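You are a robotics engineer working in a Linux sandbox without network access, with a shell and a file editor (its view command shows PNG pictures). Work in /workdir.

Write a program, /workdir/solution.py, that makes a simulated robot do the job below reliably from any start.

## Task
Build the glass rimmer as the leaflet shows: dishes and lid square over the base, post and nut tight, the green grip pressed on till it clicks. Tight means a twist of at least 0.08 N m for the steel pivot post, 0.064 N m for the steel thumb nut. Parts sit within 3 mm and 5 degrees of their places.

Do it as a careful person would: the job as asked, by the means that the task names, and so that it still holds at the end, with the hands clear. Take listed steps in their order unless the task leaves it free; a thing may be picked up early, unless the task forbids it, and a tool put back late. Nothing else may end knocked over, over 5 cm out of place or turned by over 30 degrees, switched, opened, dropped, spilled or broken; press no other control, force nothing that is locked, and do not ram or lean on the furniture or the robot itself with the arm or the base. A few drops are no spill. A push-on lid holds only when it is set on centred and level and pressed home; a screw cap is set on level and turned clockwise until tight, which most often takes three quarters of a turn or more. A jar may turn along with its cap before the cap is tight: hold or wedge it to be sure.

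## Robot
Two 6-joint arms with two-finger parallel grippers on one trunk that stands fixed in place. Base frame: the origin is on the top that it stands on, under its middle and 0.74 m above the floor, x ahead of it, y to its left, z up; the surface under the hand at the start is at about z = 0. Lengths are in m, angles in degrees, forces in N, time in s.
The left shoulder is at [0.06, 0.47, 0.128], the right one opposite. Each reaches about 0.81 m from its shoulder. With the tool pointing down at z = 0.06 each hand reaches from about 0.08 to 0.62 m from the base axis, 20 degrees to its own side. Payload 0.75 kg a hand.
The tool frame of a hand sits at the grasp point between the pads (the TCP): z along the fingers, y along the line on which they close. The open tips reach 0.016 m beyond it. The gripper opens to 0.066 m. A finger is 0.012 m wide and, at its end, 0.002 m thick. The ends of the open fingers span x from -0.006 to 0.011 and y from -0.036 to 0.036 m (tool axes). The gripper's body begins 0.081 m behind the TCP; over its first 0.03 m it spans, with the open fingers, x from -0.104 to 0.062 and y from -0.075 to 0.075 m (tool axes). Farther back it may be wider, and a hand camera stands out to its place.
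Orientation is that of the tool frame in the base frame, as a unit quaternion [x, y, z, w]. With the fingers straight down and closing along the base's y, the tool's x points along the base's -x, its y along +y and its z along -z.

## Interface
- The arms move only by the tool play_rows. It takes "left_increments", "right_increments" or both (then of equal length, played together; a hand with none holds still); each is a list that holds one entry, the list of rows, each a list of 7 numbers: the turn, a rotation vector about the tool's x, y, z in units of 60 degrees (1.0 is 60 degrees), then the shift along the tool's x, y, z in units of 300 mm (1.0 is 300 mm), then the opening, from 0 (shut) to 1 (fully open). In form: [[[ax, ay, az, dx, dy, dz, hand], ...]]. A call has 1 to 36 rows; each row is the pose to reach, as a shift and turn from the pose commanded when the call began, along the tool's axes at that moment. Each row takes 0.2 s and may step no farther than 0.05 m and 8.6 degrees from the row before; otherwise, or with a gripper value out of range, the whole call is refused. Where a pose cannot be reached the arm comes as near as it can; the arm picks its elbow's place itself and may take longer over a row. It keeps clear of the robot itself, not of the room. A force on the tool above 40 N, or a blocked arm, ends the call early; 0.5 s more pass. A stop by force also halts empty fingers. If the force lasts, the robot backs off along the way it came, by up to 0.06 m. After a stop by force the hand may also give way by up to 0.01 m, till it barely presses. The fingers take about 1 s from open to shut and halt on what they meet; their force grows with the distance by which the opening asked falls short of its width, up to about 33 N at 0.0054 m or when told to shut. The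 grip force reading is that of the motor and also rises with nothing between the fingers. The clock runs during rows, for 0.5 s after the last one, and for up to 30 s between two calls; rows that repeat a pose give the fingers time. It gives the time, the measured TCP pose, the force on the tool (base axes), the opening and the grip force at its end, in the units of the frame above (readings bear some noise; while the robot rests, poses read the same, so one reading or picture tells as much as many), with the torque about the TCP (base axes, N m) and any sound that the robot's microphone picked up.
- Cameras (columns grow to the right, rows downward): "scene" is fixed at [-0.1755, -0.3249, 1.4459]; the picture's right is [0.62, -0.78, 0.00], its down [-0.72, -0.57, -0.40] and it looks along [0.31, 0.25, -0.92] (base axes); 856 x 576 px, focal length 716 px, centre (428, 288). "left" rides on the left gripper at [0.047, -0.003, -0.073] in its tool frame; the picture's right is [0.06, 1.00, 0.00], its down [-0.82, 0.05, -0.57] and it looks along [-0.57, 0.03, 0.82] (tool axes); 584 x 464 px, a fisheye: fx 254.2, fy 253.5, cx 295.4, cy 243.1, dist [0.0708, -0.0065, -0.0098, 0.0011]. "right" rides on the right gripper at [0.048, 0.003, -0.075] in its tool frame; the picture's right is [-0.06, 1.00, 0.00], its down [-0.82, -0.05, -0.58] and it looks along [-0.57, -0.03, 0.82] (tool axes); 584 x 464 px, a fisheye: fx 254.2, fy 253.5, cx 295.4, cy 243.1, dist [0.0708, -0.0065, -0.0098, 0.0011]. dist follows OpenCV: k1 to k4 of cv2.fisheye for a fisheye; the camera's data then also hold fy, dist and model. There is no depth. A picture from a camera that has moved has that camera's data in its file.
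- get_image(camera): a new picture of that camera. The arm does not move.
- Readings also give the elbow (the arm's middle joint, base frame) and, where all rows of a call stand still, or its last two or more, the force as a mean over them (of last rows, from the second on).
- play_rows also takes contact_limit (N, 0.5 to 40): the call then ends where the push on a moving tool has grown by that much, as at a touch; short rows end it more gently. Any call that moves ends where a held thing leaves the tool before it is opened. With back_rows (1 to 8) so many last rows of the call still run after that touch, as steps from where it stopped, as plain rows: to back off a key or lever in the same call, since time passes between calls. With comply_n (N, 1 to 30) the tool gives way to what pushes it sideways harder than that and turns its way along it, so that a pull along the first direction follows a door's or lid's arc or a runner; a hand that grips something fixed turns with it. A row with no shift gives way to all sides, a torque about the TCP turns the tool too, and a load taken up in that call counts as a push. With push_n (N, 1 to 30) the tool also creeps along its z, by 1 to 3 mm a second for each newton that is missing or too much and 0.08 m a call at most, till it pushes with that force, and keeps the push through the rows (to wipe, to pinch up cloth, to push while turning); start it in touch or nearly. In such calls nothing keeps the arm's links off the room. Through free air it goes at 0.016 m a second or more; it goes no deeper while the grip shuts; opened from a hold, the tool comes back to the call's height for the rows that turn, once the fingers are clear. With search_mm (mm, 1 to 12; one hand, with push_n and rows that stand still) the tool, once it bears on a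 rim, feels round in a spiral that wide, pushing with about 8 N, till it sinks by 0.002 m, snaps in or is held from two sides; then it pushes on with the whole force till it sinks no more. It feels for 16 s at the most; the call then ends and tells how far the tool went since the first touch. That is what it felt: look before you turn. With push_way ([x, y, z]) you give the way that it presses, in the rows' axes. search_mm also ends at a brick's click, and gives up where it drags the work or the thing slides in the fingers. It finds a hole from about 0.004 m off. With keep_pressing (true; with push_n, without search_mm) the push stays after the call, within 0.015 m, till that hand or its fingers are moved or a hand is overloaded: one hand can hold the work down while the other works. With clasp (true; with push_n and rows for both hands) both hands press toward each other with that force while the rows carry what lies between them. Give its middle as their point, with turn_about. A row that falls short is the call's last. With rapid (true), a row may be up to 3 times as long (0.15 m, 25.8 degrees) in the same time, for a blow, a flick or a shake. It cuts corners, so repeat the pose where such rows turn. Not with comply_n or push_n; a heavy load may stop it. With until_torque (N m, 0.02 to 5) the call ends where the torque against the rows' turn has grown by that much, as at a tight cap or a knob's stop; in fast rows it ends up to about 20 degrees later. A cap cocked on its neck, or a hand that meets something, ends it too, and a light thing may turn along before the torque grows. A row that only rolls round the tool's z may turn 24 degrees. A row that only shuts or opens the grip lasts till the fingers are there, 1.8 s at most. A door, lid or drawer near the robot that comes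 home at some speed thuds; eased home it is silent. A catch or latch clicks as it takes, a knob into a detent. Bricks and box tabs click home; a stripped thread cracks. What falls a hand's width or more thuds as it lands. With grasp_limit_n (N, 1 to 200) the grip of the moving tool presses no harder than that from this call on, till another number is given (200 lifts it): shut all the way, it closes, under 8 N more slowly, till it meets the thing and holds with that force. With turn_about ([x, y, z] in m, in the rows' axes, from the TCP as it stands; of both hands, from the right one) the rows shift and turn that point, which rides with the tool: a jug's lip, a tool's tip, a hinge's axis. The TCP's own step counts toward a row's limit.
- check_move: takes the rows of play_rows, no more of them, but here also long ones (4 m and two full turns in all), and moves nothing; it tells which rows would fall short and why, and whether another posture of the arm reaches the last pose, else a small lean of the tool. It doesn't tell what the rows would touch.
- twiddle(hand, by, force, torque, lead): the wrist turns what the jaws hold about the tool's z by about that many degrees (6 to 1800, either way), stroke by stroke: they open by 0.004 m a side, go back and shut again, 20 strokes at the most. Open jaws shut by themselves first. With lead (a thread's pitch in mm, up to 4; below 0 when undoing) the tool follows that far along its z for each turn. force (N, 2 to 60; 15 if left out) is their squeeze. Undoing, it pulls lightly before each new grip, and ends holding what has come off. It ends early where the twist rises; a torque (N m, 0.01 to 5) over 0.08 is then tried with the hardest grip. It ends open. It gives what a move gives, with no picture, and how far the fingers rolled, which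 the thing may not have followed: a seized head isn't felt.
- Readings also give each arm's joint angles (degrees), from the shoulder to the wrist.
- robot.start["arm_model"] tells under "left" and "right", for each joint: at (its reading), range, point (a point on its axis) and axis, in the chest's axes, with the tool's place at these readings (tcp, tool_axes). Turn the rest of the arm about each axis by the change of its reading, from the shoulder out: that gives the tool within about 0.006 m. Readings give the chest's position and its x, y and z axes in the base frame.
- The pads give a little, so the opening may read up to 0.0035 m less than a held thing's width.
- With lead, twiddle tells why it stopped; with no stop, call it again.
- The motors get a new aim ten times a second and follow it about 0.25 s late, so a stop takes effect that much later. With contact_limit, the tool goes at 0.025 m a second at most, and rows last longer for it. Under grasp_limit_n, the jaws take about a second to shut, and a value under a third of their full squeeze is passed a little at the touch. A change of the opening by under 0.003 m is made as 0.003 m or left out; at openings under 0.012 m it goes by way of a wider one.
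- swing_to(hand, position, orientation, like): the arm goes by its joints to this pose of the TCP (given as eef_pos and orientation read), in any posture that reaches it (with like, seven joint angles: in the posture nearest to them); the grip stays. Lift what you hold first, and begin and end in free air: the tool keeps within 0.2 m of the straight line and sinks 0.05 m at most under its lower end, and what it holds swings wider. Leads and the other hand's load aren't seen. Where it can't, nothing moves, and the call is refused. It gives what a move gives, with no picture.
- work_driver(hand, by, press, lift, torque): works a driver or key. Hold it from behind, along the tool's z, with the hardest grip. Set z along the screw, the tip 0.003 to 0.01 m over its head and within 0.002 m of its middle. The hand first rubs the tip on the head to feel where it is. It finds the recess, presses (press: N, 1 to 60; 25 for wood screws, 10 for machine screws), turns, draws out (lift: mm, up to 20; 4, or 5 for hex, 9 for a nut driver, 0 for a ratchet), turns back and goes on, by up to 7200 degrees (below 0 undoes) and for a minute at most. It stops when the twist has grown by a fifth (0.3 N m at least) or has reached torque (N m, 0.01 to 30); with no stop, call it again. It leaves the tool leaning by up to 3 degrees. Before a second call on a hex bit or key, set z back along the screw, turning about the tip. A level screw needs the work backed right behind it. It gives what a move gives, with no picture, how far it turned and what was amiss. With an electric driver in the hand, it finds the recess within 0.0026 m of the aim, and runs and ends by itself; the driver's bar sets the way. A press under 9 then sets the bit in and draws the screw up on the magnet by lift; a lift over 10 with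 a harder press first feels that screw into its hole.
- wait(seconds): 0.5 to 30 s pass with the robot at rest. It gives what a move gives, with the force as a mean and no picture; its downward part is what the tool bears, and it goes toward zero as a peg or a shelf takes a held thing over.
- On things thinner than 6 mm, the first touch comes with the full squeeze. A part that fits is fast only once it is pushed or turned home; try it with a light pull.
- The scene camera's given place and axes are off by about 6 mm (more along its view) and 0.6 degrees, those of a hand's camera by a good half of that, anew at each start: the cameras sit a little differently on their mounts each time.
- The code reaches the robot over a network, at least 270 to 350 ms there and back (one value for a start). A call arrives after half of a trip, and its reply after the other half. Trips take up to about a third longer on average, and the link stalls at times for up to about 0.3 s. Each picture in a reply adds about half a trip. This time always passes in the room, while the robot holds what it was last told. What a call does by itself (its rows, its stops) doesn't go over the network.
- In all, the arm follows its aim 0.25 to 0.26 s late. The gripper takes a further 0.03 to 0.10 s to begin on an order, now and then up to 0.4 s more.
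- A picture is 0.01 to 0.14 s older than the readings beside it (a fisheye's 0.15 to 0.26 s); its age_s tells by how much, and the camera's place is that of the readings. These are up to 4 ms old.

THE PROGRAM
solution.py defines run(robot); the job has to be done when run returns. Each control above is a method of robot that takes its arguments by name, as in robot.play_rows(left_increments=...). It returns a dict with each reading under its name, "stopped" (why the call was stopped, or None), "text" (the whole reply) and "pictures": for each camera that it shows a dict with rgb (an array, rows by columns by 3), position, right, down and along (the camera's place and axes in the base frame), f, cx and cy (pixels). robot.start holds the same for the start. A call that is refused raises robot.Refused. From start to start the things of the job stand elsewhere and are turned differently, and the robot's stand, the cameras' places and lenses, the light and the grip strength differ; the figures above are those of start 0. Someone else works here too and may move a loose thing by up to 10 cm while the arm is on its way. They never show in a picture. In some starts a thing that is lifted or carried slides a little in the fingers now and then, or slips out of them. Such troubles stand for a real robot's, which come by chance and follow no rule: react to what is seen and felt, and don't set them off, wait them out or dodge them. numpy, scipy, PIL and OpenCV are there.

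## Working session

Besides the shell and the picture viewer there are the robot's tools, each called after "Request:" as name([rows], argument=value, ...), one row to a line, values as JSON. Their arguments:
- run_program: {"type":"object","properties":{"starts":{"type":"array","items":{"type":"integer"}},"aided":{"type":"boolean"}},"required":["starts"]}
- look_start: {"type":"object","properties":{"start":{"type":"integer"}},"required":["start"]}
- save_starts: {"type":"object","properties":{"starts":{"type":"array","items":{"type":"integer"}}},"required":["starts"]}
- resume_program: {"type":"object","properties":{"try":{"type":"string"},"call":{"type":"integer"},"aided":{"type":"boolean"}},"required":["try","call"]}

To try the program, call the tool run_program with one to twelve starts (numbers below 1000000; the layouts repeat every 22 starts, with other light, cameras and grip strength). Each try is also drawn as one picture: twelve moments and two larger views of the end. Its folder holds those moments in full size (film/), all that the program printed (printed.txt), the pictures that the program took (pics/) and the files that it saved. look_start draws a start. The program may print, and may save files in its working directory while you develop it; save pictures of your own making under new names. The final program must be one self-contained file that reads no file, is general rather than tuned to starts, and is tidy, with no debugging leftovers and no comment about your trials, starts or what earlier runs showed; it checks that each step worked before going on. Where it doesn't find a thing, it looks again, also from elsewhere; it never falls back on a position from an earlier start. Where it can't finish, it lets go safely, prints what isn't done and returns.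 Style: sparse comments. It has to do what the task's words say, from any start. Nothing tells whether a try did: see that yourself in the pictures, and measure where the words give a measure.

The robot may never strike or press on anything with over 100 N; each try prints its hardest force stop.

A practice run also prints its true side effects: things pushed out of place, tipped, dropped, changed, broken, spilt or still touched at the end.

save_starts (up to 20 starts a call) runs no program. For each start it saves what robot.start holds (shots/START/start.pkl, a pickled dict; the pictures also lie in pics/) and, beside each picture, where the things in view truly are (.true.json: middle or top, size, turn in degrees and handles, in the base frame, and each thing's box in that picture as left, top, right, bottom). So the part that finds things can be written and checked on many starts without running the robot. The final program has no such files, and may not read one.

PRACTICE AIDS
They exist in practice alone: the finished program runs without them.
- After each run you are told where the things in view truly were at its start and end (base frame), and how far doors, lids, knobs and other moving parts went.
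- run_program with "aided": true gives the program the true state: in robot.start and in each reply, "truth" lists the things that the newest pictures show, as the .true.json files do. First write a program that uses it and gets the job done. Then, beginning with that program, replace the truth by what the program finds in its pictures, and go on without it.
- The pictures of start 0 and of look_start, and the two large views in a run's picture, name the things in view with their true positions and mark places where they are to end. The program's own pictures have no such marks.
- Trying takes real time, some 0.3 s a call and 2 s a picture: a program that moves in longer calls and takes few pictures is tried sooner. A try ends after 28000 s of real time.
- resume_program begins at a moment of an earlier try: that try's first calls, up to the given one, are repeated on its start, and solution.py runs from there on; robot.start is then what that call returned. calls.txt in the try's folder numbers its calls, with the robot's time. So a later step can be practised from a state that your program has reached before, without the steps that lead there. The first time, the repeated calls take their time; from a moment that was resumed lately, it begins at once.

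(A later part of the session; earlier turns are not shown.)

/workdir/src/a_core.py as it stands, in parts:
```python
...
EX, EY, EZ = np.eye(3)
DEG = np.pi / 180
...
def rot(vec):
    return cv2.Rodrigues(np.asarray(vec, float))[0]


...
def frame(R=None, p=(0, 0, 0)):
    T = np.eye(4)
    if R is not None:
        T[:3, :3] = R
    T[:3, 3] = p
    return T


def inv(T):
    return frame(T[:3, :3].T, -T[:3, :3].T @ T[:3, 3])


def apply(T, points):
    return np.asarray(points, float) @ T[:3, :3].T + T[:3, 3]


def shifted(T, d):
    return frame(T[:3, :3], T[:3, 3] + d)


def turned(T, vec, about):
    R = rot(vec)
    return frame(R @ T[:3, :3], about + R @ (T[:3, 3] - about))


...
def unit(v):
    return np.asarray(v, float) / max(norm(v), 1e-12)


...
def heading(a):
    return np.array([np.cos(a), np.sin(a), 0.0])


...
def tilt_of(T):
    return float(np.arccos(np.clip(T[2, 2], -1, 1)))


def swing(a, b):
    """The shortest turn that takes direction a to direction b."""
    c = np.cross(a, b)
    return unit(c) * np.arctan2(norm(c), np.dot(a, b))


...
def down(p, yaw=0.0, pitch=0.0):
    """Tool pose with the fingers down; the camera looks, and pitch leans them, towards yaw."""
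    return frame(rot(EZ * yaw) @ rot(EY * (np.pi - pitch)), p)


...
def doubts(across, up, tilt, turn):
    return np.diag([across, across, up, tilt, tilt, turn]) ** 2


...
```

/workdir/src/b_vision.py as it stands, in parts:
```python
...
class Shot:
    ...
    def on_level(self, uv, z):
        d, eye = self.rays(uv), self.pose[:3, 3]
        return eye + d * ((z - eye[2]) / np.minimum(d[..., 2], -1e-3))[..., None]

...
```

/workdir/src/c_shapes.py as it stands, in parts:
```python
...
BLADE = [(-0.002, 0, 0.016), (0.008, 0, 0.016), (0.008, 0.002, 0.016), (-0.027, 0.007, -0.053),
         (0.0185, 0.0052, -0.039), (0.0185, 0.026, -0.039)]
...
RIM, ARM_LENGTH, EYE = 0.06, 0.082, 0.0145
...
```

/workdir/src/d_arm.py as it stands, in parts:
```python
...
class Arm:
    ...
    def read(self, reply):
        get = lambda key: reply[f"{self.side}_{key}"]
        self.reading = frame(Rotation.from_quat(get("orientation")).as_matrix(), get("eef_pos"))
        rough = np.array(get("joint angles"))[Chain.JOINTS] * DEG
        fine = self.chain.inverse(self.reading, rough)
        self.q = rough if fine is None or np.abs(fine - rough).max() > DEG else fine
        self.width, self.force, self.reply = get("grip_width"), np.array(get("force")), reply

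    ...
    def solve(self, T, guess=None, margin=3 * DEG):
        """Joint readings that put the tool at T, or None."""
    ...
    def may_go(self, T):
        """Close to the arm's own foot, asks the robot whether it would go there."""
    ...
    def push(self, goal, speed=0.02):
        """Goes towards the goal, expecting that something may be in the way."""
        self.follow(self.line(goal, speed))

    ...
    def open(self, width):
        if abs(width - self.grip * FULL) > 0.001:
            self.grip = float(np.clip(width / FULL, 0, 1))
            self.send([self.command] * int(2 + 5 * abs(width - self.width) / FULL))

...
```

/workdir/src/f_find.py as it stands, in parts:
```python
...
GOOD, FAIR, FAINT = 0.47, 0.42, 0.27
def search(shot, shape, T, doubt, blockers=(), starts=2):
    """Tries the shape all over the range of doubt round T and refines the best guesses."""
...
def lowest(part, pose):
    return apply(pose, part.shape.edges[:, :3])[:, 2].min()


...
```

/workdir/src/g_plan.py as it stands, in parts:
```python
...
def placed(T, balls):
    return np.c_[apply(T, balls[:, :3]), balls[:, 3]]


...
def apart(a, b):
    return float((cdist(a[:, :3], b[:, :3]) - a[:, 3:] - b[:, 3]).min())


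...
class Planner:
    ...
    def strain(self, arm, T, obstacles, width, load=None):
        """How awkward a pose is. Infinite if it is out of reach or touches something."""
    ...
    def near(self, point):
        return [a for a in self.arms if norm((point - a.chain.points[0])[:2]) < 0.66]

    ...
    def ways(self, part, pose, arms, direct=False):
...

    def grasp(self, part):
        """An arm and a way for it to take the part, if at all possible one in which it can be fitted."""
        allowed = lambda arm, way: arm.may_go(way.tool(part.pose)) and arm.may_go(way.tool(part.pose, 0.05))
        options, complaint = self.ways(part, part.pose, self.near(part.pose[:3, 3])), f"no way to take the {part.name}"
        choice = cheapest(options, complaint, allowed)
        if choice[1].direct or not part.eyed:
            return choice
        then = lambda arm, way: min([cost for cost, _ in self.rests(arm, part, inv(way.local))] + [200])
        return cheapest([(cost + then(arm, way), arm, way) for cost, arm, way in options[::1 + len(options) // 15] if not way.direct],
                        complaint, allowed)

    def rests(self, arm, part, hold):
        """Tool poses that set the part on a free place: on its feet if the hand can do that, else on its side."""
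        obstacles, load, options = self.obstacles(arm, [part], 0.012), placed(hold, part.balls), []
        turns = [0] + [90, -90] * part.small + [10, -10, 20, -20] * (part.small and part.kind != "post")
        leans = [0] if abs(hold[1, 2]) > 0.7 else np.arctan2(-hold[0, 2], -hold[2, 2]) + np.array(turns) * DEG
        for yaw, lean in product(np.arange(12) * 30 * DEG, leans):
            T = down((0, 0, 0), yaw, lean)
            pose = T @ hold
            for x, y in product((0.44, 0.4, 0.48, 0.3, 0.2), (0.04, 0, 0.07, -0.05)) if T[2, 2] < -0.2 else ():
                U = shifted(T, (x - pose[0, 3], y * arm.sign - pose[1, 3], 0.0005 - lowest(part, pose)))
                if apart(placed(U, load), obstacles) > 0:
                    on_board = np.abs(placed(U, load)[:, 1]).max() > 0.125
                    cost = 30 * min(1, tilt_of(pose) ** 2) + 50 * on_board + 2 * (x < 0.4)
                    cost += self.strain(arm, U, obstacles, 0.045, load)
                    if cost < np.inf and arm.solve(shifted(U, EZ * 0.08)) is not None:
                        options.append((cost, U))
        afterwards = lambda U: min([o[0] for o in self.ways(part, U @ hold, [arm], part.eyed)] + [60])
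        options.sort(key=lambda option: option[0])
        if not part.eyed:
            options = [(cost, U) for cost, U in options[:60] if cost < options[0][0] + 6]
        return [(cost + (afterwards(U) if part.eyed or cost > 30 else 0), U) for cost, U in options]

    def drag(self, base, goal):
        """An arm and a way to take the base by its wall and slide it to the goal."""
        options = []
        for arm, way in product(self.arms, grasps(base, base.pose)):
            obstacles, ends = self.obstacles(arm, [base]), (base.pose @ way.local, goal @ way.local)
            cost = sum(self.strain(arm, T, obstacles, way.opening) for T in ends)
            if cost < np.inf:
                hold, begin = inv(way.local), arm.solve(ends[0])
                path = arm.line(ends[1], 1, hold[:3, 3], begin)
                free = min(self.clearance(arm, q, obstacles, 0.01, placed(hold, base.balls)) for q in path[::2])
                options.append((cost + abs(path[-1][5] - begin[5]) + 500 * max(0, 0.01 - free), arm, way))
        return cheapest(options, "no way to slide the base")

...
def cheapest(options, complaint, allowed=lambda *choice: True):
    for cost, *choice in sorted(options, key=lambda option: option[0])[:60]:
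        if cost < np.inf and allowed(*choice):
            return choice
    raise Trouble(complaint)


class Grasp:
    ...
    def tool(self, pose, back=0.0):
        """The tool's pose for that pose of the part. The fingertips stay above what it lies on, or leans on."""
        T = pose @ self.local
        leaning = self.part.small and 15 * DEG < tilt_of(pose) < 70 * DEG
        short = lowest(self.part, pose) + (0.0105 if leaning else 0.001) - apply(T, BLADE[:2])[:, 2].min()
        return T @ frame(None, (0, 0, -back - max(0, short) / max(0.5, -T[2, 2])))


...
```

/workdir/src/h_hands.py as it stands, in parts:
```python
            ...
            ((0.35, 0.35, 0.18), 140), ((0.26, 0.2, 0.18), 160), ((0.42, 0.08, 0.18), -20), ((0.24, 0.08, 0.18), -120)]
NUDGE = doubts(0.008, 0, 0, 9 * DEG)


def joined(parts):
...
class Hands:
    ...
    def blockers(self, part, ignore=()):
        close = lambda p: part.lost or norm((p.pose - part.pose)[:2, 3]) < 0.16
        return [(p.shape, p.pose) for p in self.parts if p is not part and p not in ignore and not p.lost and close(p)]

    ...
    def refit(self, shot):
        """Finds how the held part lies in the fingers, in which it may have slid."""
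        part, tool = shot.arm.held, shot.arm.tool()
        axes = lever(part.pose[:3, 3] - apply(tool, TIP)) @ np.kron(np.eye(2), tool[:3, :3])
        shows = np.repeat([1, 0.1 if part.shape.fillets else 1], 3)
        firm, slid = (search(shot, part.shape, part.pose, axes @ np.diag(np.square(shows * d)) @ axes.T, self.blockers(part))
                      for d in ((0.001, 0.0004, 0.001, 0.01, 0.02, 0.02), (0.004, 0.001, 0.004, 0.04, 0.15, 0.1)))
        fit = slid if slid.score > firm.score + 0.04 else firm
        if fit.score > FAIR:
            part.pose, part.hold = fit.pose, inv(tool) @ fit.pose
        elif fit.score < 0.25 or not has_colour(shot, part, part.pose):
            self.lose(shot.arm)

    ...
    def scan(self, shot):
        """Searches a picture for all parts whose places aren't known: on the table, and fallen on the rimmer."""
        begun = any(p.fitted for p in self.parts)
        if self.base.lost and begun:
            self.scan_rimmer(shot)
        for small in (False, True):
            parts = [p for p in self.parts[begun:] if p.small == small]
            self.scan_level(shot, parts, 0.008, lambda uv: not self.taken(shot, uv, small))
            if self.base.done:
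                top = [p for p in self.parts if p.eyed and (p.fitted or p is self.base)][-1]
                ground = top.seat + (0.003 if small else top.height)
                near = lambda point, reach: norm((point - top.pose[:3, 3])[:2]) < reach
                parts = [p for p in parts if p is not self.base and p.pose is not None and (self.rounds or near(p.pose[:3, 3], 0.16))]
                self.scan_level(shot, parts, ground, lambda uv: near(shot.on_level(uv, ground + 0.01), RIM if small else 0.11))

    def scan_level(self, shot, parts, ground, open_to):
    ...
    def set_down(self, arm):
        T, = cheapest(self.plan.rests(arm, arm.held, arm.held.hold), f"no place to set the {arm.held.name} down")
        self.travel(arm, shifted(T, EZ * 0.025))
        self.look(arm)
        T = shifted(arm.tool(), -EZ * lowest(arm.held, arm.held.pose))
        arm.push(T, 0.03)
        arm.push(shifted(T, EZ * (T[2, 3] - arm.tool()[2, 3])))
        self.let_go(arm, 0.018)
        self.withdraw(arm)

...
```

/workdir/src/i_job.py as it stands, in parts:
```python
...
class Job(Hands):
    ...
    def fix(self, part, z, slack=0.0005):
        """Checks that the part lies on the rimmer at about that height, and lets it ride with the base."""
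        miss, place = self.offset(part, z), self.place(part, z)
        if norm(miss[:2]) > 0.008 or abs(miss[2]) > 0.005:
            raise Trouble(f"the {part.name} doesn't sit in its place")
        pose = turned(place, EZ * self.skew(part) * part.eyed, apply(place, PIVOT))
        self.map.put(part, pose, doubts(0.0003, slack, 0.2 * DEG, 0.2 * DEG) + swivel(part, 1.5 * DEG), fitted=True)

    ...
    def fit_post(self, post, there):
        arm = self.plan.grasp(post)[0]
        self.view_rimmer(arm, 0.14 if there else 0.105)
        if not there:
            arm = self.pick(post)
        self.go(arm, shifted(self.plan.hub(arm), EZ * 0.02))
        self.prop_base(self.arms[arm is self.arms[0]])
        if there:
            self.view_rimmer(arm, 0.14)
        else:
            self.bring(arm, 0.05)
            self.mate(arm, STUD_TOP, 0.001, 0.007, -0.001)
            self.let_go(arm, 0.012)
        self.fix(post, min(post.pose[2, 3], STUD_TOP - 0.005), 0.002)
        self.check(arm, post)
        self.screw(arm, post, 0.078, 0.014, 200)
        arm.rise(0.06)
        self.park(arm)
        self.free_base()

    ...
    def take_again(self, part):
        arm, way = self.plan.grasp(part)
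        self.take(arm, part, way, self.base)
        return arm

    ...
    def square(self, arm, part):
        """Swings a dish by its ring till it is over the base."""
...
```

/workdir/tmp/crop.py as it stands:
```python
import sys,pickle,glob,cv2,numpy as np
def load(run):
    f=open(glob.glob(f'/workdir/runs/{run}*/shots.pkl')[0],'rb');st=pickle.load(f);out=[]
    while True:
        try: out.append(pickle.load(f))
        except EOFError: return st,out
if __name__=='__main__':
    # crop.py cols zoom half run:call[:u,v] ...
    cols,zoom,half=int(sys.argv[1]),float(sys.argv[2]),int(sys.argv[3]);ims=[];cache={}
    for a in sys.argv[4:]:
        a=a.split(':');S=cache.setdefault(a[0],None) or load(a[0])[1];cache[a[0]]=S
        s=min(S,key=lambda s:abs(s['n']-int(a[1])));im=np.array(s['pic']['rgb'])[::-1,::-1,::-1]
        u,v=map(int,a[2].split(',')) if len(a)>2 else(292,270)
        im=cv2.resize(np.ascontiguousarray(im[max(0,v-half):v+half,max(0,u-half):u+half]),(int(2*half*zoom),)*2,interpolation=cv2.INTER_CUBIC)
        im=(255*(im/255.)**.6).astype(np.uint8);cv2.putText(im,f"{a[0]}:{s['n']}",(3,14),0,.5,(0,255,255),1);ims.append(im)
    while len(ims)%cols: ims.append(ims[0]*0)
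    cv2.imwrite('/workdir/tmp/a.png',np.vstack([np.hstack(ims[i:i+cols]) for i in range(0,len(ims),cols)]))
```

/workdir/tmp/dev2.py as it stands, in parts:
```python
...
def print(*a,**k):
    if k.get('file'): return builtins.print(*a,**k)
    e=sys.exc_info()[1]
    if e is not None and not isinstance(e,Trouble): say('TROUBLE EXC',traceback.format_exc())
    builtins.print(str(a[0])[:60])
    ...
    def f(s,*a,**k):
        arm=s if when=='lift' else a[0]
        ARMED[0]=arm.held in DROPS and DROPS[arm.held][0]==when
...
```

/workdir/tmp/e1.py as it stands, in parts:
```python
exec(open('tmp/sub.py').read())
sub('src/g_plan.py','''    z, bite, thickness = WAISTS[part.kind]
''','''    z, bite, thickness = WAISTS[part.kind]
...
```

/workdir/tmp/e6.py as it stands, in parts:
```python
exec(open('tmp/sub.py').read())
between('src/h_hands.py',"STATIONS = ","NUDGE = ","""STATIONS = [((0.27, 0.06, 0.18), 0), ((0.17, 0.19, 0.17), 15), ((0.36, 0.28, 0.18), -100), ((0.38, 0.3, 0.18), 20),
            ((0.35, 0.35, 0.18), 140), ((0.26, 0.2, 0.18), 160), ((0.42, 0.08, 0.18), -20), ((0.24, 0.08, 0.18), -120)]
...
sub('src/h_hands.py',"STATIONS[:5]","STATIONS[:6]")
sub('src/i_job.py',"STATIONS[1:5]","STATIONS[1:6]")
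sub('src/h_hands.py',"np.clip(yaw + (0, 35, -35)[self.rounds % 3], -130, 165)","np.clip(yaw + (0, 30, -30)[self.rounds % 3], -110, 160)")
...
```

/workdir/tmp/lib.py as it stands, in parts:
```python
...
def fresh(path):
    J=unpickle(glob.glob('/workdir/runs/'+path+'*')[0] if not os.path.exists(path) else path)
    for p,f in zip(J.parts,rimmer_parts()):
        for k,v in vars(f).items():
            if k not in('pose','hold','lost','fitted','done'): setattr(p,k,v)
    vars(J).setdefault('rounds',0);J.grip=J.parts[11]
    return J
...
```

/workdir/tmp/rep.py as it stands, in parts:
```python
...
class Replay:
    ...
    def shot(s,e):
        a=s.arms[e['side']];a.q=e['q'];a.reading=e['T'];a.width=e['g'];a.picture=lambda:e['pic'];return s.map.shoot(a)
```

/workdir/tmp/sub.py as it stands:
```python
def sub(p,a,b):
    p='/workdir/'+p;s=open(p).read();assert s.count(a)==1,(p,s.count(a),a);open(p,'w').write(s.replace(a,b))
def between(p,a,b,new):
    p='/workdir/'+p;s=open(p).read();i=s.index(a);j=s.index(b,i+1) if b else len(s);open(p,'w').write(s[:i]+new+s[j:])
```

```bash
cd /workdir && sed -n 100,135p runs/040_start101/log.txt | cut -c1-230; echo; grep -n "DROP post\|DROP steel post" runs/047_start129/log.txt; awk '/DROP steel post/{f=1} f{print; if(++n>32) exit}' runs/047_start129/log.txt | cut -c1-200
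```

```text
[173 418s p42]   held steel post 0.59/0.58 s0.82 d [0.3 0.1 0. ]mm [-0.1  0.2  0. ]deg err [ 8.7 -1.8  3. ]
[174 422s p42]  push [0.3 1.1 2.5]mm [0.3 0.1 0.3]deg [-0.1  0.7  3.9] 2.6
[175 423s p42]  push [0.6 2.  4.7]mm [ 0.3 -0.1  0.2]deg [3.9 3.1 8.5] 2.3
[176 425s p42]  let go
[179 437s p42] == checkpoint post
[179 437s p42] FIT steel post cpu 37
[179 437s p42] INSPECT steel post
[182 443s p43]  NOTE steel post 0.50 [400. -75.  -1.] err [ 9.  -1.7 -0.2]
[185 450s p44]   see black base 0.63 s1.00   d [-0.6 -0.8 -0. ] err [10.7  1.5 -0. ] yaw -0.4 
[185 450s p44] TAKE right steel post direct yaw 177 lean 0 [  51.   36.   64.   -3.   81. -126.]
[190 467s p45]   see steel post 0.59 s1.00   d [-0.8  0.2  1.2] err [ 8.3 -1.4  1.1] 
[193 471s p46]   see steel post 0.63 s1.00   d [-0.2 -0.2  0.2] err [ 8.1 -1.6  1.4] 
[202 484s p46]   settle False 8 [ 0.3 -0.8 -0.1]mm [-0.1 -0.4 -0.2]deg
[203 484s p47]   see steel post 0.58 s1.00   d [ 0.1 -0.1  0.2] err [ 8.1 -1.7  1.5] 
[204 487s p47]  width 0.0132 33.0
[205 487s p48]   held steel post 0.57/0.57 s0.78 d [ 0.2  0.1 -0.4]mm [-0.1  0.2  0.1]deg err [ 8.1 -1.2  0.9]
[207 490s p49]   held steel post 0.58/0.58 s0.78 d [-0.1 -0.1 -0. ]mm [ 0.  -0.1  0. ]deg err [ 8.1 -2.   0.8]
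[208 493s p49]   > play_rows {} stops so far: 1, the hardest at 40 N | stopped in row 7 (right hand): the held thing left the tool; the commanded pose is now the measured one
[208 493s p49] TROUBLE the right arm stopped: stopped in row 7 (right hand): the held thing left the tool; the commanded pose is now the measured one ['fit', 'fit_post', 'go', 'move', 'follow', 'send', 'play_rows']
[212 504s p50] TROUBLE the steel post is no longer in the fingers ['_run_module_as_main', '_run_code', 'build', 'attempt', 'recover', 'look', 'lose']
[214 508s p50] SURVEY right ((0.27, 0.06, 0.18), 0)
[217 514s p51]   see black base 0.56 s0.92   d [-0.9 -0.5 -0. ] err [ 9.6  0.8 -0. ] yaw -1.0 
[217 514s p51]  NOTE steel nut 0.64 [283. 193.   4.] err [13.3  8.4 -5.2]
[217 514s p51]  NOTE brass spacer 0.67 [348. 270.   5.] err [16.9  9.7 -3.7]
[217 514s p51]  NOTE steel post 0.50 [397. -76.   4.] err [ 6.9 -0.9  4.4]
[217 514s p51]  NOTE brass spacer 0.55 [ 199. -192.   10.] err [  10.8 -386.     1.2] tilt 62/36
[217 514s p51] SURVEY right ((0.17, 0.19, 0.17), 15)
[219 520s p52]  NOTE white dish 0.76 [ 155. -290.    7.] err [5.8 3.8 2. ] yaw -1.0 tilt 4/4
[219 520s p52]  NOTE black lid 0.70 [ 387. -227.    8.] err [ 7.2 -0.1 -0.7] yaw -0.7
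[219 520s p52]  NOTE yellow sponge 0.71 [ 479. -454.    8.] err [ 4.1 -3.7 -0.8]
[219 520s p52] SURVEY right ((0.36, 0.28, 0.18), -100)
[221 531s p53]   see yellow sponge 0.36/0.37 s0.12  MISS d [0. 0. 0.] err [ 4.1 -3.7 -0.8] 
[221 531s p53]   see black lid 0.72 s0.97   d [-1.4 -0.3  1.5] err [ 5.9 -0.4  0.8] yaw -0.4 
[221 531s p53] SURVEY right ((0.38, 0.3, 0.18), 20)
[223 539s p54]   see white dish 0.00/0.00 s0.00  MISS d [0. 0. 0.] err [5.8 3.4 2. ] yaw -1.1 tilt 4/4 
[223 539s p54]   see black lid 0.71 s0.83   d [-0.5 -0.6  0.4] err [ 5.4 -1.   1.2] yaw -0.4 

96:[115 341s p37] DROP steel post lift [ 318. -462.   36.]
[115 341s p37] DROP steel post lift [ 318. -462.   36.]
[115 341s p37] TROUBLE dropped ['fit', 'fit_post', 'pick', 'rise', 'move', 'follow', '_dropping']
[121 355s p38]   held steel post 0.24/0.36 s0.65 d [0. 0. 0.]mm [-0. -0. -0.]deg err [ 4.9 -1.6 28. ]
[121 355s p38] SET DOWN steel post
[124 363s p39]   held steel post 0.17/0.31 s0.62 d [0. 0. 0.]mm [-0. -0. -0.]deg err [ 6.2 -3.1 29.3] tilt 0/2
[125 366s p39]  push [-1.   4.2 27.5]mm [ 2.3 -1.5  0.1]deg [-0.8 -1.4 26.5] 27.7
[126 371s p39]   > play_rows {} stopped in row 19 (right hand): the force on the tool passed its limit at 40 N (the readings are from after the stop); the commanded pose is now the measured one
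[126 371s p39] TROUBLE the right arm stopped: stopped in row 19 (right hand): the force on the tool passed its limit at 40 N (the readings are from after the stop); the commanded pose is now the measu
[132 382s p40]   held steel post 0.26/0.30 s0.61 d [0. 0. 0.]mm [-0. -0. -0.]deg err [ 1.  -2.3 24.7] tilt 1/5
[132 382s p40] SET DOWN steel post
[135 390s p41]   held steel post 0.21/0.32 s0.60 d [0. 0. 0.]mm [-0. -0. -0.]deg err [ 3.7  0.3 27.8] tilt 1/6
[136 394s p41]  push [ 3.1  4.1 27.9]mm [ 2.2 -1.9 -0.2]deg [ 2.4  3.2 24.9] 28.3
[137 399s p41]   > play_rows {} stopped in row 21 (right hand): the force on the tool passed its limit at 40 N (the readings are from after the stop); the commanded pose is now the measured one
[137 399s p41] TROUBLE the right arm stopped: stopped in row 21 (right hand): the force on the tool passed its limit at 40 N (the readings are from after the stop); the commanded pose is now the measu
[142 408s p42] TROUBLE the steel post is no longer in the fingers ['_run_code', 'build', 'attempt', 'recover', 'look', 'refit', 'lose']
[144 413s p42] == checkpoint post
[144 413s p42] FIT steel post cpu 47
[144 413s p42] INSPECT steel post
[144 413s p42] SURVEY right ((0.36, 0.28, 0.18), -100)
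[147 421s p43]   see white dish 0.65 s1.00   d [-0.3 -0.1 -0. ] err [ 3.8  1.9 -2. ] yaw -0.5 
[147 421s p43]   see black lid 0.72 s1.00   d [0.  0.1 0.1] err [ 3.6 -0.5 -0.2] yaw -1.1 
[147 421s p43]  NOTE steel post 0.51 [ 364. -326.   20.] err [ 3.  -0.3 -0.6] tilt 89/90
[152 435s p45]  NOTE steel post 0.43 [ 363. -329.   19.] err [ 2.  -2.8 -0.3] tilt 88/90
[154 442s p46]   see black base 0.61 s1.00   d [ 0.3  0.2 -0. ] err [ 6.6 -0.7  0. ] yaw -0.7 
[154 442s p46] TAKE right steel post STAGE yaw 28 lean 28 [27. 34. 84. -2. 91. -2.]
[158 450s p47]   see steel post 0.47 s1.00   d [0.7 0.6 0.8] err [ 2.5 -2.4  0. ] tilt 89/90 
[161 454s p48]   see steel post 0.49 s1.00   d [-0.   0.1  0.4] err [ 2.6 -2.3  0.2] tilt 89/90 
[165 460s p48]   settle True 3 [-0.7  0.1 -0.1]mm [-0.   0.5 -0.3]deg
[166 460s p49]   see steel post 0.53 s1.00   d [-0.1  0.1  0. ] err [ 2.5 -2.4  0.1] tilt 89/90 
[167 463s p49]  width 0.0129 33.0
[168 463s p50]   held steel post 0.49/0.48 s0.92 d [ 0.1  0.2 -0.3]mm [-0.1  0.4  0.4]deg err [ 2.4 -2.9  0. ] tilt 90/90
[170 466s p51]   held steel post 0.52/0.52 s0.92 d [ 0. -0. -0.]mm [ 0.  -0.1 -0. ]deg err [ 1.8 -3.1 -0.3] tilt 90/90
[170 466s p51] SET DOWN steel post
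```

```bash
cd /workdir && sed -n 466,492p runs/047_start114/log.txt | cut -c1-250; grep -n "40 N\|N stop" runs/04[07]*/log.txt | grep "stopped in" | grep -v "left the tool" | cut -c1-260
```

```text
[926 1738s p185]   see black base 0.52 s0.91 43 0 0 68 0 70 0 59 0 59 62  d [ 0.   0.1 -0. ] err [-1.7  3.   0.1] yaw -0.4 skews 0.5 -0.4 0.2 -0.5
[936 1756s p185]  rolls 16 13 11 12 17 8
[937 1758s p185]   settle True 0 [0.6 0.1 1.3]mm [-0.2 -0.2 -0. ]deg
[938 1758s p186]   see black base 0.53 s0.91 57 0 0 67 0 0 0 0 0 61 63  d [-2.9 -0.6  0. ] err [-2.6  3.4  0.1] yaw 0.9 skews 0.5 -0.4 0.2 -0.5
[941 1763s p186]   settle True 3 [-0.1 -0.1  0.4]mm [ 0.4 -0.1  0.2]deg
[942 1763s p187]   see black base 0.52 s0.92 44 0 0 0 0 65 0 55 0 59 65  d [ 0.1 -0.1 -0. ] err [-2.5  3.3  0.1] yaw 0.7 skews 0.5 -0.5 0.2 -0.5
[952 1781s p187]  rolls 9 11 8 12 11 14
[954 1784s p187]   settle True 1 [-0.7  0.4 -0.9]mm [0.1 0.  0. ]deg
[955 1784s p188]   see black base 0.51 s0.91 48 0 0 64 0 62 0 0 0 60 67  d [-1.3  0.4  0. ] err [-1.8  3.   0.1] yaw 0.0 skews 0.4 -0.5 0.2 -0.6
[961 1793s p188]   settle True 6 [-0.3  0.1 -1.1]mm [ 0.5 -0.2 -0.1]deg
[962 1793s p189]   see black base 0.51 s0.92 45 0 0 64 0 0 0 60 0 59 66  d [-0.1 -0.1 -0. ] err [-1.9  2.9  0.1] yaw -0.2 skews 0.4 -0.5 0.2 -0.6
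[980 1817s p189]   > play_rows {} stopped in row 1 (left hand): the held thing left the tool; the commanded pose is now the measured one
[980 1817s p189] TROUBLE the left arm stopped: stopped in row 1 (left hand): the held thing left the tool; the commanded pose is now the measured one ['build', 'attempt', 'fit', 'fit_nut', 'screw', 'roll', 'play_rows']
[985 1831s p189] == checkpoint nut
[985 1831s p189] FIT steel nut cpu 147
[987 1835s p190]   see black base 0.51 s1.00 54 26 0 55 0 54 0 48 0 58  d [-2.9 -3.1 -0. ] err [-2.7  5.5  0.1] yaw 1.9 skews 0.5 -0.4 0.2 -0.5
[987 1835s p190] THERE steel nut [190.5   0.2  98.8] yaw 173.9 z [ 0.9 -0.1] [193.  -2. 101.] yaw -139.0 tilt 0
[991 1846s p191]   see black base 0.50 s0.97 56 0 0 49 0 0 0 49 0 63 64  d [ 0.5 -0.4 -0. ] err [-2.2  5.1  0.1] yaw 2.0 skews 0.5 -0.4 0.3 -0.5
[991 1846s p191]  rolls 13 18 *9 *6 *24 *25 *30 *31 *17 *24 *15 26 *36 *39 *43 *48
[991 1846s p191] FIX steel nut [ 0.7 -0.7  0. ]  TRUE [193.  -2. 101.] yaw -139.0 tilt 0 base [274. -13.   0.] yaw 172.0 tilt 0
[992 1846s p192]   see black base 0.52 s0.97 56 0 0 58 0 54 0 42 0 65 64  d [ 0.3 -0.1  0. ] err [-1.9  5.   0.1] yaw 2.1 skews 0.5 -0.4 0.3 -0.5
[1008 1870s p192]  rolls *10 *12 *14 *12 *13 *12 *15 *12 *11 *13 *12 *14 *13
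[1011 1874s p192]   settle True 3 [-0.1 -0.6 -1.2]mm [ 0.7 -0.3  0.2]deg
[1012 1874s p193]   see black base 0.51 s0.92 58 0 0 69 0 67 0 55 0 61 65  d [-0.7  0.1 -0. ] err [-2.6  5.1  0.1] yaw 1.9 skews 0.5 -0.3 0.3 -0.4
[1025 1890s p194]   see black base 0.51 s0.72 57 0 0 60 0 0 0 0 0 59 59  d [-0.6 -0.9  0. ] err [-1.1  4.8  0.1] yaw 2.4 skews 0.5 -0.3 0.3 -0.4
[1025 1890s p194]  rolls 22 *9 *26 *27 *24 *19 *17 *29 *32 *29
[1025 1890s p194] FIX steel nut [ 0.4 -0.  -1. ]  TRUE [192.   1. 101.] yaw -142.0 tilt 0 base [272. -13.   0.] yaw 170.0 tilt 0
runs/040_start101/log.txt:96:[163 388s p40]   > play_rows {} stops so far: 1, the hardest at 40 N | stopped in row 2 (left hand): the force on the tool passed its limit at 40 N (the readings are from after the stop); the commanded pose is now the measured one
runs/040_start101/log.txt:97:[163 388s p40] TROUBLE the right arm stopped: stopped in row 2 (left hand): the force on the tool passed its limit at 40 N (the readings are from after the stop); the commanded pose is now the measured one ['fit_post', 'mate', 'hov
runs/047_start114/log.txt:330:[623 1189s p129]   > play_rows {} stopped in row 2 (right hand): the force on the tool passed its limit at 40 N (the readings are from after the stop); the commanded pose is now the measured one
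runs/047_start114/log.txt:331:[623 1189s p129] TROUBLE the right arm stopped: stopped in row 2 (right hand): the force on the tool passed its limit at 40 N (the readings are from after the stop); the commanded pose is now the measured one ['take_again', 'take'
runs/047_start129/log.txt:102:[126 371s p39]   > play_rows {} stopped in row 19 (right hand): the force on the tool passed its limit at 40 N (the readings are from after the stop); the commanded pose is now the measured one
runs/047_start129/log.txt:103:[126 371s p39] TROUBLE the right arm stopped: stopped in row 19 (right hand): the force on the tool passed its limit at 40 N (the readings are from after the stop); the commanded pose is now the measured one ['recover', 'set_down'
runs/047_start129/log.txt:108:[137 399s p41]   > play_rows {} stopped in row 21 (right hand): the force on the tool passed its limit at 40 N (the readings are from after the stop); the commanded pose is now the measured one
runs/047_start129/log.txt:109:[137 399s p41] TROUBLE the right arm stopped: stopped in row 21 (right hand): the force on the tool passed its limit at 40 N (the readings are from after the stop); the commanded pose is now the measured one ['recover', 'set_down'
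```

```bash
cd /workdir && sed -n 84,99p runs/040_start101/log.txt | cut -c1-200; for f in runs/04[07]*/log.txt; do awk '/FIT steel post/{f=1} f&&/ push .*None/{print FILENAME, $0; exit}' $f | cut -c6-120; done; sed -n 318,336p runs/047_start114/log.txt | cut -c1-200
```

```text
[133 343s p37]   see black base 0.54 s0.40   d [-0.1 -0.3 -0. ] err [10.1  1.4 -0. ] yaw -0.6 
[141 355s p37]   settle False 8 [-1.6 -0.8 -1.1]mm [-0.4 -0.5 -0.1]deg
[142 355s p38]   held steel post 0.59/0.59 s0.80 d [-0.   1.1  0.2]mm [-0.9  0.1  0.4]deg err [7.9 2.1 3.1]
[142 355s p38]   see black base 0.55 s0.38   d [ 0.2  0.2 -0. ] err [10.3  1.5 -0. ] yaw -0.6 
[143 358s p38]  push [-0.3 -0.3 13.7]mm [ 1.2 -0.4 -0.1]deg [-2.4 -7.3 13.7] 22.8
[150 368s p38]   settle True 6 [-0.4 -1.5 -1.1]mm [ 0.7 -0.2  0.3]deg
[151 368s p39]   held steel post 0.59/0.60 s0.80 d [ 1.6 -1.  -0.7]mm [ 0.8  1.3 -0.4]deg err [8.2 2.5 2.9] tilt 1/2
[151 368s p39]   see black base 0.55 s0.40   d [-0.1 -0.2 -0. ] err [10.2  1.4 -0. ] yaw -0.6 
[157 378s p39]   settle True 6 [-0.9 -0.5  0.4]mm [-0.  -0.4 -0. ]deg
[158 378s p40]   held steel post 0.61/0.61 s0.80 d [ 0.  0. -0.]mm [-0.  0.  0.]deg err [8.  2.2 3.8]
[158 378s p40]   see black base 0.54 s0.40   d [ 0.1  0.  -0. ] err [10.3  1.4 -0. ] yaw -0.6 
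[159 381s p40]  push [-1.9 -0.6  7.4]mm [ 0.3 -0.2  0.1]deg [-0.9  2.6 13.3] 16.4
[163 388s p40]   > play_rows {} stops so far: 1, the hardest at 40 N | stopped in row 2 (left hand): the force on the tool passed its limit at 40 N (the readings are from after the stop); the commande
[163 388s p40] TROUBLE the right arm stopped: stopped in row 2 (left hand): the force on the tool passed its limit at 40 N (the readings are from after the stop); the commanded pose is now the measure
[170 407s p41]   held steel post 0.55/0.58 s0.84 d [1.9 0.  0.7]mm [-0.1  1.8  0.1]deg err [4.8 0.4 3. ] tilt 10/11
[170 407s p41] SET DOWN steel post
040_start101/log.txt [105 303s p33]  push [ 2.  -0.3 13.9]mm [-1.2  0.5  0.3]deg [ 1.9  4.8 18. ] None
040_start103/log.txt [99 296s p32]  push [ 1.  -3.  13.3]mm [-1.2 -0.3 -0.2]deg [-1.1  5.4 15.2] None
040_start104/log.txt [111 319s p31]  push [ 2.9 -1.2 13. ]mm [-1.1 -0.2  0.1]deg [-0.8  6.4 15.9] None
040_start105/log.txt [106 310s p31]  push [ 2.5 -1.9 13. ]mm [-1.  -0.4  0.1]deg [-1.8  5.4 14.7] None
040_start89/log.txt [101 293s p31]  push [ 2.8 -0.7 13.8]mm [-1.1  0.2  0.6]deg [-4.5  9.4 16.2] None
040_start90/log.txt [108 297s p32]  push [ 2.8 -2.5 13.8]mm [-1.1 -0.3 -0.1]deg [-2.5  7.3 16.8] None
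040_start93/log.txt [106 315s p31]  push [ 1.3 -2.1 13.9]mm [-1.1  0.3  0.4]deg [-3.6  6.2 15.8] None
040_start94/log.txt [113 315s p31]  push [ 1.3 -0.8 13.6]mm [-0.9  0.2 -0. ]deg [-1.3  6.2 17.2] None
040_start95/log.txt [101 316s p32]  push [ 1.4 -1.1 13.8]mm [-0.8  0.2  0. ]deg [ 0.3  4.9 17.2] None
040_start96/log.txt [172 572s p52]  push [ 0.5 -1.9 13.8]mm [-1.1  0.1 -0.4]deg [ 0.8  3.  16.8] None
040_start98/log.txt [210 667s p59]  push [ 2.1 -1.7 13.8]mm [-1.3  0.1  0.1]deg [-0.9  4.5 15.4] None
040_start99/log.txt [108 319s p32]  push [ 3.2 -2.3 14.1]mm [-1.2  0.1  0.1]deg [ 1.   2.1 15.4] None
047_start110/log.txt [164 457s p47]  push [ 3.2 -1.5 13.3]mm [-1.3 -0.1  0.4]deg [-4.2  6.1 13.6] None
047_start114/log.txt [108 329s p31]  push [ 1.8 -2.1 13.8]mm [-1.  -0.3  0.1]deg [-2.6  6.7 14.6] None
047_start116/log.txt [106 328s p32]  push [ 2.3 -3.9 13.4]mm [-1.4 -0.2 -0. ]deg [ 1.1  2.6 15. ] None
047_start117/log.txt [105 339s p32]  push [ 2.5 -3.3 14.1]mm [-1.4  0.2 -0. ]deg [ 1.6  0.6 15.9] None
047_start119/log.txt [99 303s p32]  push [ 2.1 -1.6 12.9]mm [-0.9  0.1  0.2]deg [ 2.1  3.4 15. ] None
047_start120/log.txt [115 369s p39]  push [ 1.  -2.4 13.7]mm [-1.2  0.2 -0. ]deg [-0.1  2.5 13.2] None
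047_start122/log.txt [156 478s p45]  push [ 2.8 -1.2 13.2]mm [-1.  -0.   0.1]deg [ 2.7  1.7 16.7] None
047_start123/log.txt [95 306s p31]  push [ 2.2 -2.  12.7]mm [-0.9 -0.1  0.2]deg [-3.6  8.9 14.5] None
047_start125/log.txt [138 413s p40]  push [-0.1 -0.7 13.3]mm [-1.1  0.2 -0.5]deg [-0.8  5.2 16.8] None
047_start126/log.txt [110 335s p31]  push [ 1.8 -1.9 13.4]mm [-1.  -0.1 -0.2]deg [-0.9  6.4 17.2] None
047_start129/log.txt [208 549s p60]  push [-0.1 -1.6 13.1]mm [-1.   0.2  0. ]deg [ 0.1  3.8 16.1] None
047_start130/log.txt [150 422s p40]  push [ 0.5 -2.9 13.5]mm [-1.3  0.1 -0. ]deg [-2.   4.2 15.9] None
[588 1122s p125]   held brass spacer 0.62/0.62 s0.76 d [ 0.  -0.1 -0. ]mm [ 0.   0.2 -0. ]deg err [-2.4  2.1 -0.2] tilt 3/0
[592 1132s p125] DROP brass spacer travel [212. -15. 132.]
[592 1132s p125] TROUBLE dropped ['fit_ring', 'bring', 'travel', 'go', 'move', 'follow', '_dropping']
[597 1143s p125] == checkpoint spacer
[597 1143s p125] FIT brass spacer cpu 101
[600 1149s p126]   see black base 0.49 s1.00 58 49 0 61 0 46 0 52  d [-0.1  0.4 -0. ] err [-0.3  0.9  0. ] yaw -0.6 skews 1.0 -0.1 0.2
[600 1149s p126] THERE brass spacer [208.8 -15.8  80.8] yaw -172.6 z [ 0.1 -0.4] [210. -16.  80.] yaw -119.0 tilt 0
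[600 1149s p126] TAKE right brass spacer direct yaw -52 lean 0 [ 73.  26.  78.  -2.  73. 121.]
[604 1162s p127]   see black base 0.58 s0.93 69 51 0 57 0 52 0 67 73  d [-1.6 -0.7 -0. ] err [-1.9  0.2  0. ] yaw -0.9 skews 0.8 -0.1 0.2
[606 1165s p128]   see black base 0.54 s0.92 66 53 0 56 0 48 0 64 69  d [-0.2 -0.2  0. ] err [-2.  0.  0.] yaw -0.8 skews 0.8 -0.2 0.1
[615 1178s p128]   settle False 8 [ 3.1 -0.   8.1]mm [ 0.3 -0.5 -0. ]deg
[616 1178s p129]   see black base 0.53 s0.91 67 55 0 53 0 45 0 64 66  d [ 0.2  0.5 -0. ] err [-1.8 -0.5  0. ] yaw -0.7 skews 0.8 -0.3 0.1
[623 1189s p129]   > play_rows {} stopped in row 2 (right hand): the force on the tool passed its limit at 40 N (the readings are from after the stop); the commanded pose is now the measured one
[623 1189s p129] TROUBLE the right arm stopped: stopped in row 2 (right hand): the force on the tool passed its limit at 40 N (the readings are from after the stop); the commanded pose is now the meas
[627 1200s p129] == checkpoint spacer
[627 1200s p129] FIT brass spacer cpu 105
[629 1204s p130]   see black base 0.50 s1.00 60 46 0 65 0 0 0 53  d [ 0.   1.9 -0. ] err [-1.8  1.4  0. ] yaw -0.3 skews 0.8 -0.3 0.2
[629 1204s p130] THERE brass spacer [207.2 -14.7  80.9] yaw -172.3 z [ 0.  -0.2] [210. -15.  80.] yaw -118.0 tilt 0
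[629 1204s p130] TAKE right brass spacer direct yaw -167 lean 0 [  74.   26.   78.   -2.   74. -123.]
```

```bash
cd /workdir && python - <<'E'
exec(open('tmp/sub.py').read())
between('src/g_plan.py','    def grasp(self, part):','    def drag(self, base, goal):','''    def grasp(self, part):
        """An arm and a way for it to take the part: so that it can be fitted, or else set down better than it lies."""
        allowed = lambda arm, way: arm.may_go(way.tool(part.pose)) and arm.may_go(way.tool(part.pose, 0.05))
        options, complaint = self.ways(part, part.pose, self.near(part.pose[:3, 3])), f"no way to take the {part.name}"
        choice, sequels = cheapest(options, complaint, allowed), {}
        if choice[1].direct:
            return choice

        def sequel(arm, hold):
            key = (arm.side, *np.round(hold[:3, 2 * (not part.eyed):], 3).flat)
            if key not in sequels:
                sequels[key] = min([cost for cost, _ in self.rests(arm, part, hold)] + [200])
            return sequels[key]

        options = [option for option in options[::1 + part.eyed * len(options) // 15] if not option[2].direct]
        return cheapest([(cost + sequel(arm, inv(way.tool(part.pose)) @ part.pose), arm, way) for cost, arm, way in options],
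                        complaint, allowed)

    def rests(self, arm, part, hold):
        """Tool poses that set the part on a free place: on its feet if the hand can do that, else on its side."""
        obstacles, load, options = self.obstacles(arm, [part], 0.012), placed(hold, part.balls), []
        turns = [0] + [90, -90] * part.small + [10, -10, 20, -20, 80, -80, 100, -100, 180] * (part.small and part.kind != "post")
        leans = [0] if abs(hold[1, 2]) > 0.7 else np.arctan2(-hold[0, 2], -hold[2, 2]) + np.array(turns) * DEG
        for yaw, lean in product(np.arange(12) * 30 * DEG, leans):
            T = down((0, 0, 0), yaw, lean)
            pose = T @ hold
            tilt, lift = tilt_of(pose), 0.0005 - min(lowest(part, pose), apply(T, BLADE[:2])[:, 2].min())
            for x, y in product((0.44, 0.4, 0.48, 0.3, 0.2), (0.04, 0, 0.07, -0.05)) if T[2, 2] < -0.2 else ():
                U = shifted(T, (x - pose[0, 3], y * arm.sign - pose[1, 3], lift))
                if apart(placed(U, load), obstacles) > 0:
                    on_board = np.abs(placed(U, load)[:, 1]).max() > 0.125
                    cost = 30 * min(1, tilt ** 2) + 25 * max(0, tilt - np.pi / 2) + 50 * on_board + 2 * (x < 0.4)
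                    cost += self.strain(arm, U, obstacles, 0.045, load)
                    if cost < np.inf and arm.solve(shifted(U, EZ * 0.08)) is not None:
                        options.append((cost, U))
        afterwards = lambda U: min([o[0] for o in self.ways(part, U @ hold, [arm], part.eyed)] + [60])
        options.sort(key=lambda option: option[0])
        if not part.eyed:
            options = [(cost, U) for cost, U in options[:12] if cost < options[0][0] + 6]
        return [(cost + (afterwards(U) if part.eyed or tilt_of(U @ hold) > 1 else 0), U) for cost, U in options]

''')
sub('src/h_hands.py','''        T = shifted(arm.tool(), -EZ * lowest(arm.held, arm.held.pose))
        arm.push(T, 0.03)
        arm.push(shifted(T, EZ * (T[2, 3] - arm.tool()[2, 3])))
''','''        T = shifted(arm.tool(), -EZ * lowest(arm.held, arm.held.pose))
        arm.push(T, 0.03)
        arm.push(shifted(T, EZ * max(-0.003, T[2, 3] - arm.tool()[2, 3])))
''')
between('src/h_hands.py','        firm, slid = (search','        if fit.score > FAIR:\n            part.pose, part.hold','''        fits = [search(shot, part.shape, part.pose, axes @ np.diag(np.square(shows * slide)) @ axes.T, self.blockers(part))
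                for slide in SLIDES[:2 + (part is self.post)]]
        fit = max(fits, key=lambda f: f.score - 0.04 * fits.index(f))
''')
sub('src/h_hands.py','NUDGE = doubts(0.008, 0, 0, 9 * DEG)\n','''NUDGE = doubts(0.008, 0, 0, 9 * DEG)
SLIDES = [(0.001, 0.0004, 0.001, 0.01, 0.02, 0.02), (0.004, 0.001, 0.004, 0.04, 0.15, 0.1), (0.004, 0.001, 0.015, 0.04, 0.15, 0.1)]
''')
sub('src/h_hands.py','''                self.scan_level(shot, parts, ground, lambda uv: near(shot.on_level(uv, ground + 0.01), RIM if small else 0.11))''',
'''                reach = RIM if small and top is not self.lid else 0.11
                self.scan_level(shot, parts, ground, lambda uv: near(shot.on_level(uv, ground + 0.01), reach))''')
sub('src/i_job.py','''        if there:
            arm = self.take_again(part)
''','''        if there and part.small and part.pose[2, 3] < part.seat + 0.004:
            return self.fix(part, part.seat)
        if there:
            arm = self.take_again(part)
''')
E
cat > tmp/t21.py <<'E'
exec(open('/workdir/tmp/lib.py').read())
# simulated pick loop for overturned parts
J=fresh('047_start125/ck_nut');rng=np.random.default_rng(int(sys.argv[1]))
for idx,tilt in ((10,180),(11,180),(10,90),(4,90),(1,92.7),(1,92.7),(1,78),(10,160)):
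    p=J.parts[idx];keep=p.pose,p.lost,p.fitted
    if idx==1:
        J=fresh('047_start110/ck_post_176');p=J.parts[1]
    while True:
        R=rot(heading(rng.uniform(0,7))*tilt*DEG);T=frame(R,(rng.uniform(.15,.48),rng.uniform(-.45,.45),0));T[2,3]=(.008 if abs(T[1,3])>.14 else 0)-lowest(p,T)
        if apart(placed(T,p.balls),J.plan.obstacles(None,[p]))>.01: break
    p.pose,p.lost,p.fitted=T,False,False;out=[]
    t=time.time()
    try:
        for k in range(4):
            arm,way=J.plan.grasp(p);U=way.tool(p.pose)
            out.append(f'{arm.side[0]} lean {180-tilt_of(U)/DEG:.0f}')
            if way.direct: out.append('DIRECT');break
            hold=inv(U)@p.pose;V,=cheapest(J.plan.rests(arm,p,hold),'no place');P=V@hold;ti=tilt_of(P)/DEG
            out.append(f'-> lean {180-tilt_of(V)/DEG:.0f} tilt {ti:.0f} gap {lowest(p,P)*1e3:.1f} at {np.round(P[:2,3]*1e3)}|')
            ax=P[:3,2];goal=EZ if ti<40 else -EZ if ti>130 else unit(ax*(1,1,0))
            P=turned(P,swing(ax,goal),apply(P,p.middle));p.pose=shifted(P,-EZ*lowest(p,P))
    except Trouble as e: out.append(str(e))
    print(p.kind,tilt,np.round(T[:2,3]*1e3),*out,f'{time.time()-t:.0f}s',flush=True)
    J=fresh('047_start125/ck_nut')
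E
(python tmp/t21.py 0 > tmp/o0.txt 2>&1 &  python tmp/t21.py 1 > tmp/o1.txt 2>&1; wait; cat tmp/o0.txt tmp/o1.txt)
```

```text
Still running in the background as job /tmp/bash_jobs.1000/d42a5679d41d (pid 13192).
```

```bash
cd /workdir && cat tmp/o0.txt tmp/o1.txt; top -bn1 | head -12
```

```text
nut 180 [ 239. -413.] r lean 40 -> lean 50 tilt 90 gap 0.5 at [440. -70.]| r lean 20 -> lean 50 tilt 20 gap 0.5 at [400. -70.]| r lean 0 DIRECT 266s
grip 180 [418. 371.] l lean 40 -> lean 50 tilt 90 gap 0.5 at [440.  70.]| l lean 20 -> lean 50 tilt 20 gap 0.5 at [400.  70.]| l lean 0 DIRECT 266s
nut 180 [ 464. -320.] r lean 50 -> lean 40 tilt 90 gap 0.5 at [440. -70.]| r lean 20 -> lean 50 tilt 20 gap 0.5 at [400. -70.]| r lean 0 DIRECT 266s
top - 05:50:08 up 20:15,  0 users,  load average: 2.00, 1.78, 1.42
Tasks: 84 total, 3 running, 81 sleep, 0 d-sleep, 0 stopped, 0 zombie
%Cpu(s): 88.6 us,  2.3 sy,  0.0 ni,  0.0 id,  0.0 wa,  0.0 hi,  2.3 si,  6.8 st 
MiB Mem :   3984.7 total,   3456.2 free,    488.1 used,    306.1 buff/cache     
MiB Swap:      0.0 total,      0.0 free,      0.0 used.   3496.6 avail Mem 

  PID USER      PR  NI    VIRT    RES    SHR S  %CPU  %MEM     TIME+ COMMAND
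13198 agent     20   0  474160  86844  45724 R  96.2   2.1   9:24.06 python3.13
13197 agent     20   0  474260  87012  45776 R  86.6   2.1   9:24.41 python3.13
    1 root      10 -10   67088  14872  10136 S   0.0   0.4   5:09.47 process_a+
    2 root      20   0       0      0      0 S   0.0   0.0   0:00.01 kthreadd
    3 root      20   0       0      0      0 S   0.0   0.0   0:00.00 pool_work+
```

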